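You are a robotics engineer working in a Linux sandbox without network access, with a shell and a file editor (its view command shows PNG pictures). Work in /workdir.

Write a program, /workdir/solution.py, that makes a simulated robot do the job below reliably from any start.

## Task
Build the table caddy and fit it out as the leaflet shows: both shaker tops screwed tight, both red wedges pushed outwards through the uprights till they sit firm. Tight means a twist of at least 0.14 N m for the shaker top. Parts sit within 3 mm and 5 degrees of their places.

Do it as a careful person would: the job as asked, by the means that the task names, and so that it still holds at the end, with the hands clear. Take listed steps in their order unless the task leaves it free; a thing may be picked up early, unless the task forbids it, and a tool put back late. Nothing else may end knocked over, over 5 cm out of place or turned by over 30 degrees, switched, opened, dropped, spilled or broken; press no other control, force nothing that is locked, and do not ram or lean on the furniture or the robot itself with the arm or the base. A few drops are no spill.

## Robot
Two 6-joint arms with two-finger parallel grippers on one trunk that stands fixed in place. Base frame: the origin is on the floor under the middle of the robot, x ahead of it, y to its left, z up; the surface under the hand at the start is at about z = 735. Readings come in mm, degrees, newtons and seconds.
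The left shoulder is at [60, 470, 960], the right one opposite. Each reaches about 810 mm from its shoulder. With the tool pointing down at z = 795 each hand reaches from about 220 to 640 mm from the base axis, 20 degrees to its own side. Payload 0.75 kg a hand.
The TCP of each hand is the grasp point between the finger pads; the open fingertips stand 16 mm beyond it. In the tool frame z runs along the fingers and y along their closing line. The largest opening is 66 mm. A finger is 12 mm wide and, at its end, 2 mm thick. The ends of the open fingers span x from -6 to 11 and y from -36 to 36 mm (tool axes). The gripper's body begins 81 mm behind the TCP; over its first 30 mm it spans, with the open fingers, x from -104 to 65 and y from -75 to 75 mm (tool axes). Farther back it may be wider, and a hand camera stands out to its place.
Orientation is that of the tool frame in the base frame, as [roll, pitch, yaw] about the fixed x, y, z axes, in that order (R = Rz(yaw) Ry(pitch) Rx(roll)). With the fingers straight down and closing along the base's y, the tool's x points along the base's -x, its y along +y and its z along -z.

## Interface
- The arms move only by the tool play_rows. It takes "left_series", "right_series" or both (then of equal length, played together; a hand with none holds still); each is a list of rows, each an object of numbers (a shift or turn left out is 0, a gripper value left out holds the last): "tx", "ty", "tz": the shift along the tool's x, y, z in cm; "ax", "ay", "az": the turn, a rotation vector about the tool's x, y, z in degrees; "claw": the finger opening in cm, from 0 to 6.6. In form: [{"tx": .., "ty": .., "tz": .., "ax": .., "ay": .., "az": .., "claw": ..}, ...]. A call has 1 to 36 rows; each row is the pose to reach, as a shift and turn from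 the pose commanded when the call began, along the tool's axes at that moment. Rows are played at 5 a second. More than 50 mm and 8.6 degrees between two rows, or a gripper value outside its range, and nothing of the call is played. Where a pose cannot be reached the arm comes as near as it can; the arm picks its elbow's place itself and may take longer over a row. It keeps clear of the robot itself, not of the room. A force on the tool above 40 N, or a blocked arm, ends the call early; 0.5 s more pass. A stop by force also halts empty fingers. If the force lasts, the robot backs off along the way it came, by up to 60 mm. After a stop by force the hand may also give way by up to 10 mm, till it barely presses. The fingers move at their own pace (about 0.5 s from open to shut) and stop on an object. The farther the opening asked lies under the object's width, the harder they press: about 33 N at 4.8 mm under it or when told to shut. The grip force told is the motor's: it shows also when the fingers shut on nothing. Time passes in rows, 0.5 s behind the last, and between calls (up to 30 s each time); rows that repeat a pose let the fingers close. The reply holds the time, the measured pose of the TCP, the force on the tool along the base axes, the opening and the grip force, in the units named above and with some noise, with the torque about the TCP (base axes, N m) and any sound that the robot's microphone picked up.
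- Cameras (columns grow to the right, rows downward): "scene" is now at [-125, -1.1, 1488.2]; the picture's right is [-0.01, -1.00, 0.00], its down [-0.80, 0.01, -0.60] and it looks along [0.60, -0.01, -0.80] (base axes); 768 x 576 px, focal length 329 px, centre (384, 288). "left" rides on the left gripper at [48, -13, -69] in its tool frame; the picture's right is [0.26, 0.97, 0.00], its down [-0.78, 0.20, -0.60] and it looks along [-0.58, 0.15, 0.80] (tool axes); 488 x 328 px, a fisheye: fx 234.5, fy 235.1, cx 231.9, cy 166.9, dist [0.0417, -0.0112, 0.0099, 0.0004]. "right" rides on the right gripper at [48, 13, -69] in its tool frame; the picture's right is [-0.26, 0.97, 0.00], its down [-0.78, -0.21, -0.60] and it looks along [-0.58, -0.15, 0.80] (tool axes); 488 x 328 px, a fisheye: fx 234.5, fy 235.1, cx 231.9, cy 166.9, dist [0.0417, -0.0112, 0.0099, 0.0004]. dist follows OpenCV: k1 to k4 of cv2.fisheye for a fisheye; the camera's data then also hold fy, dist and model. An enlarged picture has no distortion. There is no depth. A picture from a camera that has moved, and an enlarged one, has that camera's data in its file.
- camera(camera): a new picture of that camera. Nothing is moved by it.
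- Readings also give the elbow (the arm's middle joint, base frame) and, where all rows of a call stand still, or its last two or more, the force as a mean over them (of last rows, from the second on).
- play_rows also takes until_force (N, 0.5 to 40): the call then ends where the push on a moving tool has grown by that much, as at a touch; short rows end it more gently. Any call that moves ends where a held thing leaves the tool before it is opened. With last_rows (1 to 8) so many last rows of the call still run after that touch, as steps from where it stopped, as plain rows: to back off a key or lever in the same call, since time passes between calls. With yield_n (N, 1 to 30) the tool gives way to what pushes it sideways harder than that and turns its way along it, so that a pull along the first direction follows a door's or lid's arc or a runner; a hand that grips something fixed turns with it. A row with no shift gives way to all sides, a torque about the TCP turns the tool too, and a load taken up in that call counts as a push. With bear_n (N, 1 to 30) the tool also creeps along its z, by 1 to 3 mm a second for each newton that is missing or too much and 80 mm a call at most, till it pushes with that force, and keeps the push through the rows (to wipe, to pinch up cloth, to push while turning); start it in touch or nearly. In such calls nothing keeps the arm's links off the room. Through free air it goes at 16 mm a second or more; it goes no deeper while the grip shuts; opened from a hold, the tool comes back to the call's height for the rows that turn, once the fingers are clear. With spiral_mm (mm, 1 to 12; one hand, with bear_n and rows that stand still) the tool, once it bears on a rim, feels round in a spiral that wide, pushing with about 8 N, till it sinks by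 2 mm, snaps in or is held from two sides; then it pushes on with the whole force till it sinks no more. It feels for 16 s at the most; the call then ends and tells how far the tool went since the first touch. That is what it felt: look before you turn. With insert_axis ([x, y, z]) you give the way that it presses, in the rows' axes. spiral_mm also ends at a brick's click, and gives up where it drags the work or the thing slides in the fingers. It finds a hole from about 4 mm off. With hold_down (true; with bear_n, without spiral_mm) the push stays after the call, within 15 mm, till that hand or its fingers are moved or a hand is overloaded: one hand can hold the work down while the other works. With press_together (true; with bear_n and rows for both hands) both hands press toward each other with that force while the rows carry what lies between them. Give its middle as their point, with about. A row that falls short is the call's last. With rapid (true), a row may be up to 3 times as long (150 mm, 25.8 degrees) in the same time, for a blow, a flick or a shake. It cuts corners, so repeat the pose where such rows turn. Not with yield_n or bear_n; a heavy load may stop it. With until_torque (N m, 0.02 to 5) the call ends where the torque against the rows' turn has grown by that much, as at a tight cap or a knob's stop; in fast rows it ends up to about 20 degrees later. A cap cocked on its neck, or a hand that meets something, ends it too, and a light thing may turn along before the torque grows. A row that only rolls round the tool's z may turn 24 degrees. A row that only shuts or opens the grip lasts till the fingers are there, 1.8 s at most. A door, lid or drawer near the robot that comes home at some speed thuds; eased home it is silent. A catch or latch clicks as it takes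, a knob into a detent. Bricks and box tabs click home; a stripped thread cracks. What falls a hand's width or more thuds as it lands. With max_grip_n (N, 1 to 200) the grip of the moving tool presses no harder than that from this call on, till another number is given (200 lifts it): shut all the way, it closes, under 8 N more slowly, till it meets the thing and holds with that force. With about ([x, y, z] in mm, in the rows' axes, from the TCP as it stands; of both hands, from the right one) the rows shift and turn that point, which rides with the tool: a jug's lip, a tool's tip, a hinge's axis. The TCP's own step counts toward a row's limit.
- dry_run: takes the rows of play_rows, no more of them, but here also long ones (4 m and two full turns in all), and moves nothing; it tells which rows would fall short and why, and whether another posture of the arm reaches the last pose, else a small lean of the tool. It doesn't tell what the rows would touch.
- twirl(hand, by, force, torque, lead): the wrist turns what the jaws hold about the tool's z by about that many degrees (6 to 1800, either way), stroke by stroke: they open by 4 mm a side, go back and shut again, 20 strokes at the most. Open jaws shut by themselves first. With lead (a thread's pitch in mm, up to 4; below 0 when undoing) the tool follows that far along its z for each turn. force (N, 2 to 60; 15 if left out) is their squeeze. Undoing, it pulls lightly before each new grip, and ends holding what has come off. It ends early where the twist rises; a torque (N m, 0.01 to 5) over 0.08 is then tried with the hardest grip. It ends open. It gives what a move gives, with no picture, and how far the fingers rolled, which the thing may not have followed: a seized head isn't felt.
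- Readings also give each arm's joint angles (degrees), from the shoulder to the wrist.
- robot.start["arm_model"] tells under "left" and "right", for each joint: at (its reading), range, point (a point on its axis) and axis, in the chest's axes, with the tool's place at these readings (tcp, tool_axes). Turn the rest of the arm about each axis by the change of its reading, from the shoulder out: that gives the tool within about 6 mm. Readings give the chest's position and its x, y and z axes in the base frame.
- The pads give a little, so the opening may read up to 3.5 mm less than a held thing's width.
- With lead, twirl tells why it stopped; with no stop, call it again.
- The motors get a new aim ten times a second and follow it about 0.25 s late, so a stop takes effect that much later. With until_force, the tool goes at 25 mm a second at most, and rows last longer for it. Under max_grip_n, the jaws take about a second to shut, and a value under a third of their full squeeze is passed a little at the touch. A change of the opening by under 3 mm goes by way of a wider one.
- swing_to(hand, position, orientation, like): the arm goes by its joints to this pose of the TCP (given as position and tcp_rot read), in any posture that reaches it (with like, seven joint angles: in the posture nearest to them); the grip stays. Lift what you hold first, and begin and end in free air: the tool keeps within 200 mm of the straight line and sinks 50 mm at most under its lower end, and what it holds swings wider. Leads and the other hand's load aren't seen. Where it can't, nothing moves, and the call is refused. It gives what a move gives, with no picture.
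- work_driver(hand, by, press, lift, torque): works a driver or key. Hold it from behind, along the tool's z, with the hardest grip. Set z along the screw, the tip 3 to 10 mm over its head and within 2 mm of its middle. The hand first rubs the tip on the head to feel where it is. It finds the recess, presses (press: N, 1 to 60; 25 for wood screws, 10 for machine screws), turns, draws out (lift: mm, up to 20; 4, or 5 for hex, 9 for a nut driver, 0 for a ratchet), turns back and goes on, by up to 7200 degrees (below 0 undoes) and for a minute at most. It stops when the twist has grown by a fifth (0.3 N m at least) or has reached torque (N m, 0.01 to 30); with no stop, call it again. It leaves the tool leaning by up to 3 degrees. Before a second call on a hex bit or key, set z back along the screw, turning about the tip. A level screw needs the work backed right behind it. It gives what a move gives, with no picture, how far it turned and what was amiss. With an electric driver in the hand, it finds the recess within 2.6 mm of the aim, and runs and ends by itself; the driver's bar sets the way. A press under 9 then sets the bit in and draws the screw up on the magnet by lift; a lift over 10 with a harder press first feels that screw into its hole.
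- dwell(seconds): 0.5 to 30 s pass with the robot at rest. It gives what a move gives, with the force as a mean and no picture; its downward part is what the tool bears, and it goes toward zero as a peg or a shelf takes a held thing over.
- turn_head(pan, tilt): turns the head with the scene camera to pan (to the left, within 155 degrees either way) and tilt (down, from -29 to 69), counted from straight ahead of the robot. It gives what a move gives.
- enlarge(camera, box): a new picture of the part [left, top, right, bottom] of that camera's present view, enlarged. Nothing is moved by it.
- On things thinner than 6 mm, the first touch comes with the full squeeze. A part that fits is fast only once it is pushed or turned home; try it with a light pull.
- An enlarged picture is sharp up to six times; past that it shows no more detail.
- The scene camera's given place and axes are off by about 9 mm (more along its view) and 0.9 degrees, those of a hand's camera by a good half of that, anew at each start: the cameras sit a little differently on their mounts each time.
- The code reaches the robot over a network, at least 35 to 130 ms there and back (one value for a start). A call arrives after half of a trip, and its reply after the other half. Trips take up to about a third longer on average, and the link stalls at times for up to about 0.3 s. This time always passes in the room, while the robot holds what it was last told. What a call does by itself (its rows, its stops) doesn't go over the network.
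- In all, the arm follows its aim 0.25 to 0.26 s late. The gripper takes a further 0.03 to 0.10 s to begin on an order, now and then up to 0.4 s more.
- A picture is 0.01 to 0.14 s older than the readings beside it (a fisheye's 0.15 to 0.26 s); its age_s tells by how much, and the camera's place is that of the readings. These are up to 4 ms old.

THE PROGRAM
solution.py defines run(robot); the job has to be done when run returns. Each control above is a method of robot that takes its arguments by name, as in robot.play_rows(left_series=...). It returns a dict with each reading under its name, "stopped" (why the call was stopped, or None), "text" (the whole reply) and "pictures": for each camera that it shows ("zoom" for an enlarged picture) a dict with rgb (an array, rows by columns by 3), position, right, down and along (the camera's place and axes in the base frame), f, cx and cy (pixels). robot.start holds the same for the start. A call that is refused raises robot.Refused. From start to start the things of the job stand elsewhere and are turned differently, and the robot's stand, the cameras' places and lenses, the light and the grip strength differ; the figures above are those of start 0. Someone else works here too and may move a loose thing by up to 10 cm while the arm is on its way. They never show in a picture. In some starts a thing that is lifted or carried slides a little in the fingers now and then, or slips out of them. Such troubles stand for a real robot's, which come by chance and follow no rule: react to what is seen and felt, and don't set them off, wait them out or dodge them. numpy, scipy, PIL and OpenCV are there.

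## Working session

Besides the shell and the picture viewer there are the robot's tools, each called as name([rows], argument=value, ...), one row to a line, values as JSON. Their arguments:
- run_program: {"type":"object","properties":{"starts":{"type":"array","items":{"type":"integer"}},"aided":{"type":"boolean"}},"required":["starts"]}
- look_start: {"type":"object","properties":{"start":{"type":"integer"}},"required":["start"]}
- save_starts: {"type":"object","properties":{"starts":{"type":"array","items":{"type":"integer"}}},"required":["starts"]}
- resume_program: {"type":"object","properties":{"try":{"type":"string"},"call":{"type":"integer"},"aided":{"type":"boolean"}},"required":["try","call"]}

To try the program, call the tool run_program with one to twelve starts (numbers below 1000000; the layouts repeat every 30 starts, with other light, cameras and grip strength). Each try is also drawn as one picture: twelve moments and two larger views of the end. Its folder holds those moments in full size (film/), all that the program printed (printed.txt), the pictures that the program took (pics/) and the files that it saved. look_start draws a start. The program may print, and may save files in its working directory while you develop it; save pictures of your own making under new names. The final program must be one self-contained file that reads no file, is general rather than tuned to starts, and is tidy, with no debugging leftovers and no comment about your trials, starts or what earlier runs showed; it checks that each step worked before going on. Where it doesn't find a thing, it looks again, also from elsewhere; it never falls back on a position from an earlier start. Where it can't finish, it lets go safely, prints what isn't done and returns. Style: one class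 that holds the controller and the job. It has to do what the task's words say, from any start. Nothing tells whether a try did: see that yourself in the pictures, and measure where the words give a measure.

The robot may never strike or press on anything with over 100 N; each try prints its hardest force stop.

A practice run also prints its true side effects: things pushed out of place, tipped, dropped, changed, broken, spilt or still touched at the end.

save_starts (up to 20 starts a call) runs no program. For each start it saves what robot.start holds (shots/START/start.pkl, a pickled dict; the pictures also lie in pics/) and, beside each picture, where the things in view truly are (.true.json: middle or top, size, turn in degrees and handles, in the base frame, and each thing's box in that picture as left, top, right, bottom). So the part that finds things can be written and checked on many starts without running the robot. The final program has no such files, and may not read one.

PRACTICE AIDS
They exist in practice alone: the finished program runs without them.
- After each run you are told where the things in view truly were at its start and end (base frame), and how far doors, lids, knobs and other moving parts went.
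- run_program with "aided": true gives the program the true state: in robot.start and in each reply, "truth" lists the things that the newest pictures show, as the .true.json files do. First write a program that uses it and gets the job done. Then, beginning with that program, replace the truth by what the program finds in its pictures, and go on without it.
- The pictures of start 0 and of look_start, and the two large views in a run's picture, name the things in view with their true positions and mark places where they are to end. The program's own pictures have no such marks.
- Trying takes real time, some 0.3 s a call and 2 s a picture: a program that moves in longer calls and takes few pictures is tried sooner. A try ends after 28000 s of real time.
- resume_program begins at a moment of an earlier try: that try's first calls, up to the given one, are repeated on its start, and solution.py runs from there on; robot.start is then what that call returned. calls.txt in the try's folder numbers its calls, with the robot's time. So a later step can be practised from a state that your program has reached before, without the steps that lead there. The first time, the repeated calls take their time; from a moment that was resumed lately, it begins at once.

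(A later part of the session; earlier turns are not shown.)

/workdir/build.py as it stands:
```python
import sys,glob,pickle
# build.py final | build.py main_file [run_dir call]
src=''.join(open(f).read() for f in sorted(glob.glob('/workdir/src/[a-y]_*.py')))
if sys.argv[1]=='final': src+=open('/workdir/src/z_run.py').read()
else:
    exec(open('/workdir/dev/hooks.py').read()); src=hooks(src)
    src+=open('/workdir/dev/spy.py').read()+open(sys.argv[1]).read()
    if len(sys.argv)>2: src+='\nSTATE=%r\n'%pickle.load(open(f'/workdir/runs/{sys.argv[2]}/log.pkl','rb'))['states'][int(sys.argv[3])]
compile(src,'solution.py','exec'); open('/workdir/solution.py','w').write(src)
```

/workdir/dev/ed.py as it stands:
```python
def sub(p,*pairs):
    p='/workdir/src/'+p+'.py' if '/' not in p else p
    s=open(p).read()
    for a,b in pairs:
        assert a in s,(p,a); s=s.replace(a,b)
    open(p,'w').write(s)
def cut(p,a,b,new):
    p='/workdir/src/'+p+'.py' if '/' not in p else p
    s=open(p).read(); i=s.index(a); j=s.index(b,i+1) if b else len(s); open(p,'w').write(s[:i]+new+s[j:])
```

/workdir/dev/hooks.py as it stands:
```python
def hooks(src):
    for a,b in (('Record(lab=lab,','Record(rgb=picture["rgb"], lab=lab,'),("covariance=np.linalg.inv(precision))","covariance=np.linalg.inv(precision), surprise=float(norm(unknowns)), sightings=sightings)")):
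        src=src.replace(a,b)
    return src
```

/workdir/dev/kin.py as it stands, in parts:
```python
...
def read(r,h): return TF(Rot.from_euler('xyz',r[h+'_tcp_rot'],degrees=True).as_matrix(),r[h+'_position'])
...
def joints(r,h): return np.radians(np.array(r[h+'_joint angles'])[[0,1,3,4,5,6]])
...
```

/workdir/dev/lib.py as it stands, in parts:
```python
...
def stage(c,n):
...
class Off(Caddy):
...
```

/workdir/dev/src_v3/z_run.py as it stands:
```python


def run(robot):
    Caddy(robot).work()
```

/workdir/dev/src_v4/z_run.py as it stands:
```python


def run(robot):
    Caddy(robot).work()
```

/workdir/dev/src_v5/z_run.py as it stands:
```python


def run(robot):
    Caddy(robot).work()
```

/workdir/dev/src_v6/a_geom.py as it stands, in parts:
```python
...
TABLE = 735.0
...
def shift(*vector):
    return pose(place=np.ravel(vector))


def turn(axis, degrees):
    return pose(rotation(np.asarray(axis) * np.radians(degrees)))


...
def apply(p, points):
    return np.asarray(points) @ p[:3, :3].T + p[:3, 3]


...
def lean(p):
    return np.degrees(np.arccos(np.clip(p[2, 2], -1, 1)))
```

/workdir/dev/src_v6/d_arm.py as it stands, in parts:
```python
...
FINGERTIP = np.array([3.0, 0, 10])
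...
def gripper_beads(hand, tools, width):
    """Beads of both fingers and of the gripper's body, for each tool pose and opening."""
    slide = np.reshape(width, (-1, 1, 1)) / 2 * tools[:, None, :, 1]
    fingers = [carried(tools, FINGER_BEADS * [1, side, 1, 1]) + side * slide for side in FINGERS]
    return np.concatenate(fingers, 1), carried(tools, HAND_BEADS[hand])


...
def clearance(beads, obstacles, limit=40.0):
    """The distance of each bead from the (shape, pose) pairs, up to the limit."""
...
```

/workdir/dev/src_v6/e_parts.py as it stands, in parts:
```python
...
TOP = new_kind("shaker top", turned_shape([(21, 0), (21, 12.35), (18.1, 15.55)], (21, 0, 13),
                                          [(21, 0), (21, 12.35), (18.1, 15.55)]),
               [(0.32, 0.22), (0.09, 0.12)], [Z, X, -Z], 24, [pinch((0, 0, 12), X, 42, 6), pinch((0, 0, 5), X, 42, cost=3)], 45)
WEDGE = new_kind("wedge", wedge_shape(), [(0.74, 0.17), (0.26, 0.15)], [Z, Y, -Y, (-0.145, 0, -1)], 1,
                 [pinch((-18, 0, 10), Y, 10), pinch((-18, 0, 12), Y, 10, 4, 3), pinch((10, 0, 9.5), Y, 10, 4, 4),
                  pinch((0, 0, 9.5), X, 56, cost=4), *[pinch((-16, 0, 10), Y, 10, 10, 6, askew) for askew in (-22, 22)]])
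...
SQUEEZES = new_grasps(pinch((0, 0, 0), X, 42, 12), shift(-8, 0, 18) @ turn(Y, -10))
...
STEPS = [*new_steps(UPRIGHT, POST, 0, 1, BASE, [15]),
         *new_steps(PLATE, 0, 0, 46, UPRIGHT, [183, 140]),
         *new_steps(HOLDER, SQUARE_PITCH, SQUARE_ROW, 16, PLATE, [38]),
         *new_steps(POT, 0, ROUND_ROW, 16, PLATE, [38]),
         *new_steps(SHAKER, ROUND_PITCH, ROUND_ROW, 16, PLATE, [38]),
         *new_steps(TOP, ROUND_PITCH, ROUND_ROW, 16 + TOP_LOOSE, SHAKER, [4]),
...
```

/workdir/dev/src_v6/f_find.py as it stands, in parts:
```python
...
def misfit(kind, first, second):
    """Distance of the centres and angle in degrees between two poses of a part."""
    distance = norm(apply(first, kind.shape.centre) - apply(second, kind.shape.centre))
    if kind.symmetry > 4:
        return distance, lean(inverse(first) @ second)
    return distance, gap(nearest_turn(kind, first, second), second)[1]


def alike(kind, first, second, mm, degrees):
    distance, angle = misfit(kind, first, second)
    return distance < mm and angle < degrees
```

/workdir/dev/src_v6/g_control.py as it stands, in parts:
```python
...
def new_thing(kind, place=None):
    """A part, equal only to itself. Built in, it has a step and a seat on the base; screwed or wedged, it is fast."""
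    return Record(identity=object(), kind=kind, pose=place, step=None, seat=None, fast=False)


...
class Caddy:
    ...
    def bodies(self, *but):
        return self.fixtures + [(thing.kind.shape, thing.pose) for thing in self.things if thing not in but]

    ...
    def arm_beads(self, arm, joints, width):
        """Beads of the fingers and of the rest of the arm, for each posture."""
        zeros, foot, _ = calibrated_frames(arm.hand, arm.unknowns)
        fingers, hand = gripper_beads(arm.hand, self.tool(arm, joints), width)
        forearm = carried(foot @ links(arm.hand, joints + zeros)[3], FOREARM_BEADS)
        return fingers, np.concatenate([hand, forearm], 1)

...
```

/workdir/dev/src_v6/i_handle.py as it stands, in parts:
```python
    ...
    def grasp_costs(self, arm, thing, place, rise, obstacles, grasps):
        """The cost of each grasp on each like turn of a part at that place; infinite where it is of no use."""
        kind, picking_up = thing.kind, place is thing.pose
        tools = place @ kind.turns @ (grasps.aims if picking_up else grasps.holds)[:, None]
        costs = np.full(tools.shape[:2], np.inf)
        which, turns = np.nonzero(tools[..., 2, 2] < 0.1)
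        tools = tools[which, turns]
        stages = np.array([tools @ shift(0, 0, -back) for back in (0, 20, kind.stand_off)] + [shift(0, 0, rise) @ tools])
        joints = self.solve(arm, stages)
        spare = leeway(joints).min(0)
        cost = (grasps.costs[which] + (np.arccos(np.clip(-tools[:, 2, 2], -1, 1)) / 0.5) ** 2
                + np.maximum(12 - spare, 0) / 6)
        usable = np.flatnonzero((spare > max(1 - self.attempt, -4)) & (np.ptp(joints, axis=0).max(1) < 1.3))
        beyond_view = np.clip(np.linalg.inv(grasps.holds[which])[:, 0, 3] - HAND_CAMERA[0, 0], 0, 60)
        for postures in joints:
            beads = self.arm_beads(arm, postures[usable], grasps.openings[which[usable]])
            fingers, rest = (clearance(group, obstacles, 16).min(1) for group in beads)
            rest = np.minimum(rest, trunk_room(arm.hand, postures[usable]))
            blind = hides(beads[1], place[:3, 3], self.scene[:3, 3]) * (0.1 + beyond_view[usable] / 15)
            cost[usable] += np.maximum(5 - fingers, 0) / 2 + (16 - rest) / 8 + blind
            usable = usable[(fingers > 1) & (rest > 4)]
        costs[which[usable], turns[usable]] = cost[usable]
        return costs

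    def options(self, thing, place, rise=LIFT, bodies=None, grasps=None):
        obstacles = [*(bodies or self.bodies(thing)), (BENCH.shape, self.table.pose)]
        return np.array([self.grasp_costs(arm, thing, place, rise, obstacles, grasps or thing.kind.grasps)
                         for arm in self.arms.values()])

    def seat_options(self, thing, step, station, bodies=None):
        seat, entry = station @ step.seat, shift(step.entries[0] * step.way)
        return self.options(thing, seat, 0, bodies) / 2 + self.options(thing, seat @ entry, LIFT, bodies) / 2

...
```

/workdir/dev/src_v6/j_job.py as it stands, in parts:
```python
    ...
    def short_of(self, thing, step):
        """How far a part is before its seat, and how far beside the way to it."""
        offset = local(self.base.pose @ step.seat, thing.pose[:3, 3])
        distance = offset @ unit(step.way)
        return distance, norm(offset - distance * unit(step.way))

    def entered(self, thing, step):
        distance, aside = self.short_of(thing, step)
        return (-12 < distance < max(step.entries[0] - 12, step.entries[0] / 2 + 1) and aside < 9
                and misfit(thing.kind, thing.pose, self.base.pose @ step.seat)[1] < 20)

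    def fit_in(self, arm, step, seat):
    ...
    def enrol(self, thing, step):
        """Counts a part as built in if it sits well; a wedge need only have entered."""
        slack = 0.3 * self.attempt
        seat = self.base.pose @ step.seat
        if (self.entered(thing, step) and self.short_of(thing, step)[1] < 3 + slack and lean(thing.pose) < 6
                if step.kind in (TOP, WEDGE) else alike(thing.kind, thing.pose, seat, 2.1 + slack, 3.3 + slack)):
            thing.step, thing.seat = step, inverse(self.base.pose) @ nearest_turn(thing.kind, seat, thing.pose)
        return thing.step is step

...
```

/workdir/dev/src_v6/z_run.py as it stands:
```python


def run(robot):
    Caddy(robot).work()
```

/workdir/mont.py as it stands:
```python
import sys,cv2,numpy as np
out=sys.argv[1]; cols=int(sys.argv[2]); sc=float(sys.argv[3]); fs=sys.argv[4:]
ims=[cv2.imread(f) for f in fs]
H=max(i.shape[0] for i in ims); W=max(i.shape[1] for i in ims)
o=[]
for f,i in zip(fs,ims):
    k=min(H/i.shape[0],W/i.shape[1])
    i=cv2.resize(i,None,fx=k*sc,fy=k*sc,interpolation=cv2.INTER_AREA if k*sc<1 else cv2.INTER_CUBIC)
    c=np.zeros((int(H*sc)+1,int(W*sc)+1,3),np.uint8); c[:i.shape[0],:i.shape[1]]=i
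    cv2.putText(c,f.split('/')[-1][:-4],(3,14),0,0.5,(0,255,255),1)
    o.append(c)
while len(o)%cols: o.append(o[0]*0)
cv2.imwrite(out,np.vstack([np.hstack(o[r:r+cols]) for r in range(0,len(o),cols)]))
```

```bash
cd /workdir && export OMP_NUM_THREADS=1; cat > dev/shutc.py <<'E'
exec(open('/workdir/dev/lib.py').read())
c=stage(Off(),22); st=shift(400,-20,TABLE)@turn(Z,-87); c.base.pose=st
c.things=[c.base]
for step in STEPS:
    t=new_thing(step.kind,shift(0,0,0)); seat=st@step.seat
    for G,name in [(step.kind.grasps,'')]+[(SQUEEZES,'sq')]*(step.kind is WEDGE):
        o=c.seat_options(t,step,st) if not name else c.options(t,seat,0,grasps=G)
        S,W,T=np.nonzero(np.isfinite(o)); tools=seat@step.kind.turns[T]@G.holds[W]
        cl=clearance(gripper_beads('left',tools,G.widths[W])[0],c.bodies(),16).min(1)
        print(step.name,name,len(S),'n<0:',(cl<0).sum(),'n<-1.5',(cl<-1.5).sum(),'min %.1f'%cl.min())
        if step.name=='right wedge':
            for w in np.unique(W):
                k=np.flatnonzero(W==w)[0]; h=G.holds[w]
                if cl[k]<2 or name: print('   ',apply(h,FINGERTIP).round(),h[:3,2].round(2),h[:3,0].round(1),G.openings[w],'cost %.1f'%o[:,w].min(),'cl %.1f'%cl[k])
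    t.pose=seat; c.things.append(t)
E
python3 dev/shutc.py | cut -c1-130 | awk '!s[$0]++' | head -70
```

```text
left upright  282 n<0: 0 n<-1.5 0 min 16.0
right upright  202 n<0: 0 n<-1.5 0 min 16.0
pierced plate  30 n<0: 0 n<-1.5 0 min 16.0
left holder  15 n<0: 0 n<-1.5 0 min 7.6
right holder  7 n<0: 0 n<-1.5 0 min 7.6
toothpick pot  372 n<0: 0 n<-1.5 0 min 4.0
left shaker  174 n<0: 0 n<-1.5 0 min 3.7
right shaker  178 n<0: 0 n<-1.5 0 min 2.3
left shaker top  578 n<0: 0 n<-1.5 0 min 3.7
right shaker top  562 n<0: 0 n<-1.5 0 min 3.7
handle bar  44 n<0: 0 n<-1.5 0 min 14.4
left wedge  61 n<0: 35 n<-1.5 32 min -4.9
left wedge sq 26 n<0: 26 n<-1.5 0 min -1.5
right wedge  63 n<0: 35 n<-1.5 32 min -4.9
    [-18.   0.  10.] [ 0.77  0.   -0.64] [-0.6  0.  -0.8] 28.0 cost 6.3 cl 2.0
    [-18.   0.  10.] [-0.17  0.   -0.98] [-1.   0.   0.2] 28.0 cost 0.9 cl 1.1
    [-18.   0.  10.] [-0.34  0.   -0.94] [-0.9  0.   0.3] 28.0 cost 1.4 cl -2.7
    [-18.   0.  10.] [-0.5   0.   -0.87] [-0.9  0.   0.5] 28.0 cost 2.6 cl -3.9
    [-18.   0.  10.] [-0.64  0.   -0.77] [-0.8  0.   0.6] 28.0 cost 3.7 cl -3.9
    [-18.   0.  10.] [-0.77  0.   -0.64] [-0.6  0.   0.8] 28.0 cost 4.8 cl -4.8
    [-18.   0.  10.] [-0.87  0.   -0.5 ] [-0.5  0.   0.9] 28.0 cost 6.1 cl -4.9
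    [-18.   0.  10.] [-0.94  0.   -0.34] [-0.3  0.   0.9] 28.0 cost 8.4 cl -4.9
    [-18.   0.  10.] [-0.87 -0.   -0.5 ] [ 0.5  0.  -0.9] 28.0 cost 8.5 cl -3.9
    [-18.   0.  10.] [-0.77 -0.   -0.64] [ 0.6  0.  -0.8] 28.0 cost 6.2 cl -3.9
    [-18.   0.  10.] [-0.64 -0.   -0.77] [ 0.8  0.  -0.6] 28.0 cost 4.4 cl -3.9
    [-18.   0.  10.] [-0.5  -0.   -0.87] [ 0.9  0.  -0.5] 28.0 cost 3.1 cl -3.6
    [-18.  -0.  10.] [-0.34 -0.   -0.94] [ 0.9  0.  -0.3] 28.0 cost 1.7 cl 0.1
    [-18.   0.  12.] [-0.34  0.   -0.94] [-0.9  0.   0.3] 18.0 cost 5.3 cl -1.1
    [-18.  -0.  12.] [-0.34 -0.   -0.94] [ 0.9  0.  -0.3] 18.0 cost 4.3 cl 1.5
    [-16.   0.  10.] [ 0.77  0.   -0.64] [-0.6  0.  -0.8] 30.0 cost 12.2 cl 2.0
    [-16.   0.  10.] [-0.17  0.   -0.98] [-1.   0.   0.2] 30.0 cost 6.9 cl 0.2
    [-16.   0.  10.] [-0.34  0.   -0.94] [-0.9  0.   0.3] 30.0 cost 7.4 cl -2.8
    [-16.   0.  10.] [-0.5   0.   -0.87] [-0.9  0.   0.5] 30.0 cost 8.5 cl -4.0
    [-16.   0.  10.] [-0.64  0.   -0.77] [-0.8  0.   0.6] 30.0 cost 9.5 cl -4.9
    [-16.   0.  10.] [-0.77  0.   -0.64] [-0.6  0.   0.8] 30.0 cost 10.6 cl -4.9
    [-16.   0.  10.] [-0.87  0.   -0.5 ] [-0.5  0.   0.9] 30.0 cost 11.8 cl -4.9
    [-16.   0.  10.] [-0.94  0.   -0.34] [-0.3  0.   0.9] 30.0 cost 13.8 cl -4.9
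    [-16.   0.  10.] [-0.94 -0.   -0.34] [ 0.3  0.  -0.9] 30.0 cost 16.0 cl -4.9
    [-16.   0.  10.] [-0.87 -0.   -0.5 ] [ 0.5  0.  -0.9] 30.0 cost 13.7 cl -4.9
    [-16.   0.  10.] [-0.77 -0.   -0.64] [ 0.6  0.  -0.8] 30.0 cost 11.7 cl -4.9
    [-16.   0.  10.] [-0.64 -0.   -0.77] [ 0.8  0.  -0.6] 30.0 cost 10.1 cl -3.9
    [-16.   0.  10.] [-0.5  -0.   -0.87] [ 0.9  0.  -0.5] 30.0 cost 8.9 cl -3.7
    [-16.  -0.  10.] [-0.34 -0.   -0.94] [ 0.9  0.  -0.3] 30.0 cost 7.7 cl -1.0
right wedge sq 17 n<0: 17 n<-1.5 0 min -1.5
    [-8.  0. 18.] [ 0.17  0.   -0.98] [0. 1. 0.] 66 cost 0.3 cl -0.9
    [-8.  0. 18.] [ 0.17  0.17 -0.97] [-0.   1.   0.2] 66 cost 0.6 cl -1.0
    [-8.  0. 18.] [ 0.16  0.34 -0.93] [-0.1  0.9  0.3] 66 cost 1.0 cl -1.2
    [-8.  0. 18.] [ 0.15  0.5  -0.85] [-0.1  0.9  0.5] 66 cost 1.6 cl -1.2
    [-8.  0. 18.] [ 0.13  0.64 -0.75] [-0.1  0.8  0.6] 66 cost 2.5 cl -1.1
    [-8.  0. 18.] [ 0.11  0.77 -0.63] [-0.1  0.6  0.8] 66 cost 3.5 cl -1.2
    [-8.  0. 18.] [ 0.09  0.87 -0.49] [-0.2  0.5  0.9] 66 cost 4.9 cl -1.3
    [-8. -0. 18.] [ 0.06  0.94 -0.34] [-0.2  0.3  0.9] 66 cost 7.3 cl -1.5
    [-8.  0. 18.] [ 0.03  0.98 -0.17] [ 0.2 -0.2 -1. ] 66 cost 10.0 cl -1.4
    [-8. -0. 18.] [ 0.06  0.94 -0.34] [ 0.2 -0.3 -0.9] 66 cost 7.0 cl -1.3
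    [-8.  0. 18.] [ 0.09  0.87 -0.49] [ 0.2 -0.5 -0.9] 66 cost 5.7 cl -1.3
    [-8.  0. 18.] [ 0.11  0.77 -0.63] [ 0.1 -0.6 -0.8] 66 cost 4.4 cl -1.2
    [-8.  0. 18.] [ 0.13  0.64 -0.75] [ 0.1 -0.8 -0.6] 66 cost 3.3 cl -1.1
    [-8.  0. 18.] [ 0.15  0.5  -0.85] [ 0.1 -0.9 -0.5] 66 cost 2.1 cl -1.2
    [-8.  0. 18.] [ 0.16  0.34 -0.93] [ 0.1 -0.9 -0.3] 66 cost 1.1 cl -1.2
    [-8. -0. 18.] [ 0.17  0.17 -0.97] [ 0.  -1.  -0.2] 66 cost 0.4 cl -1.1
    [-8.  0. 18.] [ 0.17  0.   -0.98] [ 0. -1.  0.] 66 cost 0.2 cl -0.9
```

```bash
cd /workdir && export OMP_NUM_THREADS=1; (python3 dev/fake.py "range(0,15)" > /tmp/a0.txt 2>&1 & python3 dev/fake.py "range(15,30)" > /tmp/a1.txt 2>&1; wait); cat /tmp/a0.txt /tmp/a1.txt | sed 's/ .*[LR]ba[0-9]* \([^b]*\)$/ \1/' | tr '\n' ';'
```

```text
0 Rwe3 Rwe0 3878 15s;1 Rwe3 Rwe0 4057 19s;2 Rwe3 Rwe0 3533 13s;3 Rwe2 Rwe0 3990 20s;4 Rwe2 Rwe1 3792 16s;5 Rwe3 Rwe0 3787 13s;6 Rwe3 Rwe0 3612 15s;7 *Rwe0 Rwe3 *Rwe3 Rwe0 3656 16s;8 Rwe3 Rwe0 3753 18s;9 Rwe2 Rwe2 3588 15s;10 Rwe3 Rwe1 3559 13s;11 Rwe3 Rwe0 3942 17s;12 Rwe3 Rwe0 3499 14s;13 Rwe2 Rwe0 3497 15s;14 Rwe3 Rwe0 3902 16s;15 Rwe3 Rwe0 3655 16s;16 Rwe3 Rwe0 3809 14s;17 Rwe3 Rwe1 3875 16s;18 Rwe3 Rwe4 3727 15s;19 Rwe3 Rwe0 3758 17s;20 Rwe3 Rwe0 3819 14s;21 Rwe3 Rwe0 3946 13s;22 Rwe3 Rwe4 3640 16s;23 Rwe2 Rwe4 3664 13s;24 Rwe2 Rwe0 3527 15s;25 Rwe3 Rwe0 3699 15s;26 Rwe3 Rwe0 3654 15s;27 Rwe3 *Rwe1 Rwe0 3829 18s;28 Rwe3 Rwe1 3680 14s;29 Rwe3 Rwe0 3663 17s;
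```

```bash
cd /workdir && export OMP_NUM_THREADS=1; python3 - <<'E'
exec(open('dev/ed.py').read())
sub('i_handle',('''        costs[which[usable], turns[usable]] = cost[usable]
''','''        shut, _ = self.arm_beads(arm, joints[0][usable], grasps.widths[which[usable]])
        usable = usable[clearance(shut, obstacles, 16).min(1) > -2]
        costs[which[usable], turns[usable]] = cost[usable]
'''))
sub('j_job',('''        distance, aside = self.short_of(thing, step)
        return (-12 < distance < max(step.entries[0] - 12, step.entries[0] / 2 + 1) and aside < 9
                and misfit(thing.kind, thing.pose, self.base.pose @ step.seat)[1] < 20)
''','''        """Whether a part is so far on its way in that the caddy bears it."""
        (distance, aside), entry = self.short_of(thing, step), step.entries[0]
        limit = entry + 2 if step.kind is WEDGE else max(entry - 12, entry / 2 + 1)
        return -12 < distance < limit and aside < 9 and misfit(thing.kind, thing.pose, self.base.pose @ step.seat)[1] < 20
'''),('''        """Counts a part as built in if it sits well; a wedge need only have entered."""
        slack = 0.3 * self.attempt
        seat = self.base.pose @ step.seat
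        if (self.entered(thing, step) and self.short_of(thing, step)[1] < 3 + slack and lean(thing.pose) < 6
                if step.kind in (TOP, WEDGE) else alike(thing.kind, thing.pose, seat, 2.1 + slack, 3.3 + slack)):
''','''        """Counts a part as built in if it sits well; a top or a wedge need only be ready for fastening."""
        seat, slack = self.base.pose @ step.seat, 0.3 * self.attempt
        if step.kind in (TOP, WEDGE):
            distance, aside = self.short_of(thing, step)
            sits = self.entered(thing, step) and distance < 15 and aside < 3 + slack and lean(thing.pose) < 6
        else:
            sits = alike(thing.kind, thing.pose, seat, 2.1 + slack, 3.3 + slack)
        if sits:
'''))
E
(python3 dev/fake.py "range(0,15)" > /tmp/b0.txt 2>&1 & python3 dev/fake.py "range(15,30)" > /tmp/b1.txt 2>&1; wait); cat /tmp/b0.txt /tmp/b1.txt | sed 's/ .*[LR]ba[0-9]* \([^b]*\)$/ \1/' | tr '\n' ';'; echo; diff <(cat /tmp/a[01].txt | sed 's/[*LR]*we.*//') <(cat /tmp/b[01].txt | sed 's/[*LR]*we.*//')
```

```text
0 Rwe3 Rwe0 3878 16s;1 Rwe3 Rwe0 4057 22s;2 Rwe3 Rwe0 3533 14s;3 Rwe2 Rwe0 3990 23s;4 Rwe2 Rwe1 3792 18s;5 Rwe3 Rwe0 3787 15s;6 Rwe3 Rwe0 3612 16s;7 *Rwe0 Rwe3 *Rwe3 Rwe0 3656 18s;8 Rwe3 Rwe0 3753 20s;9 Rwe2 Rwe2 3569 16s;10 Rwe3 Rwe1 3559 15s;11 Rwe3 Rwe0 3942 18s;12 Rwe3 Rwe0 3499 14s;13 Rwe2 Rwe0 3497 16s;14 Rwe3 Rwe0 3902 17s;15 Rwe3 Rwe0 3655 16s;16 Rwe3 Rwe0 3809 16s;17 Rwe3 Rwe1 3875 18s;18 Rwe3 *Rwe4 Rwe0 3798 19s;19 Rwe3 Rwe0 3758 21s;20 Rwe3 Rwe0 3819 16s;21 Rwe3 Rwe0 3946 15s;22 Rwe3 *Rwe4 Rwe0 3719 20s;23 Rwe2 *Rwe2 Rwe0 3794 15s;24 Rwe2 Rwe0 3527 16s;25 Rwe3 Rwe0 3699 16s;26 Rwe3 Rwe0 3654 17s;27 Rwe3 *Rwe1 Rwe0 3829 19s;28 Rwe3 Rwe1 3680 16s;29 Rwe3 Rwe0 3663 18s;
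22c22
< 21 (405,-20,-90 1s) *Lho0 *Lba2 Rba1 Rup3 Rup2 Lpl1 Lho0 Lho3 Rpo0 Rsh1 Rsh0 Rto1 Rto2 Lba2 
---
> 21 (405,-20,-90 2s) *Lho0 *Lba2 Rba1 Rup3 Rup2 Lpl1 Lho0 Lho3 Rpo0 Rsh1 Rsh0 Rto1 Rto2 Lba2 
```

```bash
cd /workdir && cat > dev/pp.py <<'E'
import glob,sys,subprocess
from PIL import Image
# pp.py run from to [step] [scale] [cols]: montage of the scene zooms of a run without harness
run,a,b=sys.argv[1],int(sys.argv[2]),int(sys.argv[3]); o=sys.argv[4:]+['1','0.3','6'][len(sys.argv)-4:]
P=sorted(glob.glob(f'/workdir/runs/{run}/pics/*_zoom.png'),key=lambda x:int(x.split('/')[-1].split('_')[0]))
C=[int(l.split()[0]) for l in open(f'/workdir/runs/{run}/calls.txt') if 'enlarge' in l]
L=[(c,p) for c,p in zip(C,P) if a<=c<=b and Image.open(p).size[0]==768][::int(o[0])]
print([c for c,_ in L]); subprocess.run(['python3','/workdir/mont.py','/workdir/pics/m.png',o[2],o[1]]+[p for _,p in L])
E
python3 dev/pp.py 039_start118 715 800 2 0.28 6
```

```text
[715, 727, 757, 759, 768, 776, 778, 780, 782, 784, 786, 788, 790, 793]
```

View /workdir/pics/m.png

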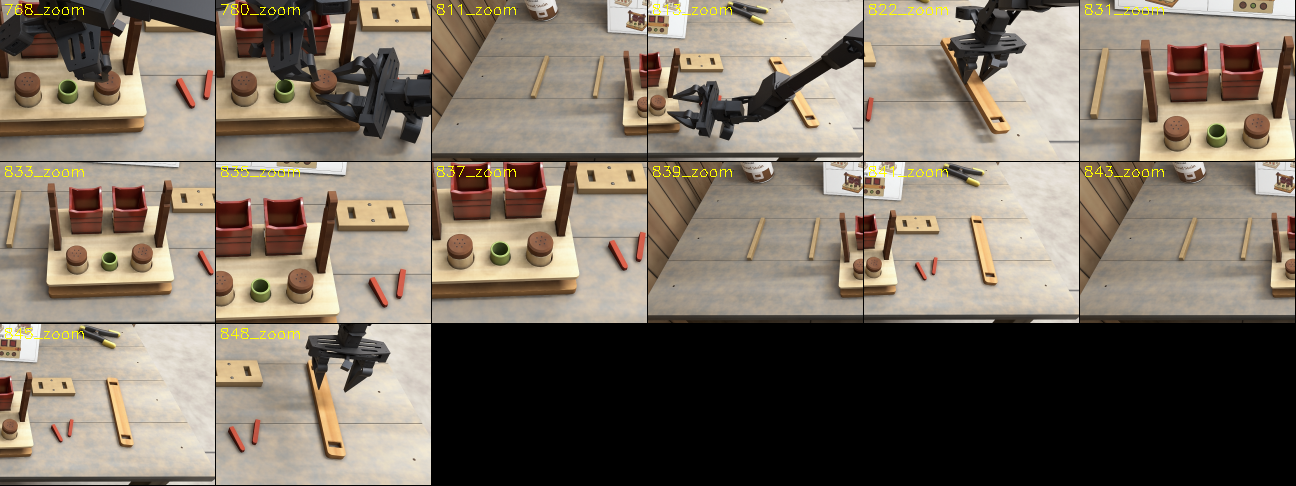

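```bash
cd /workdir && python3 build.py final && rm -rf dev/src_v7 && cp -r src dev/src_v7 && cp solution.py dev/final_v7.py
```

```text
(no output)
```

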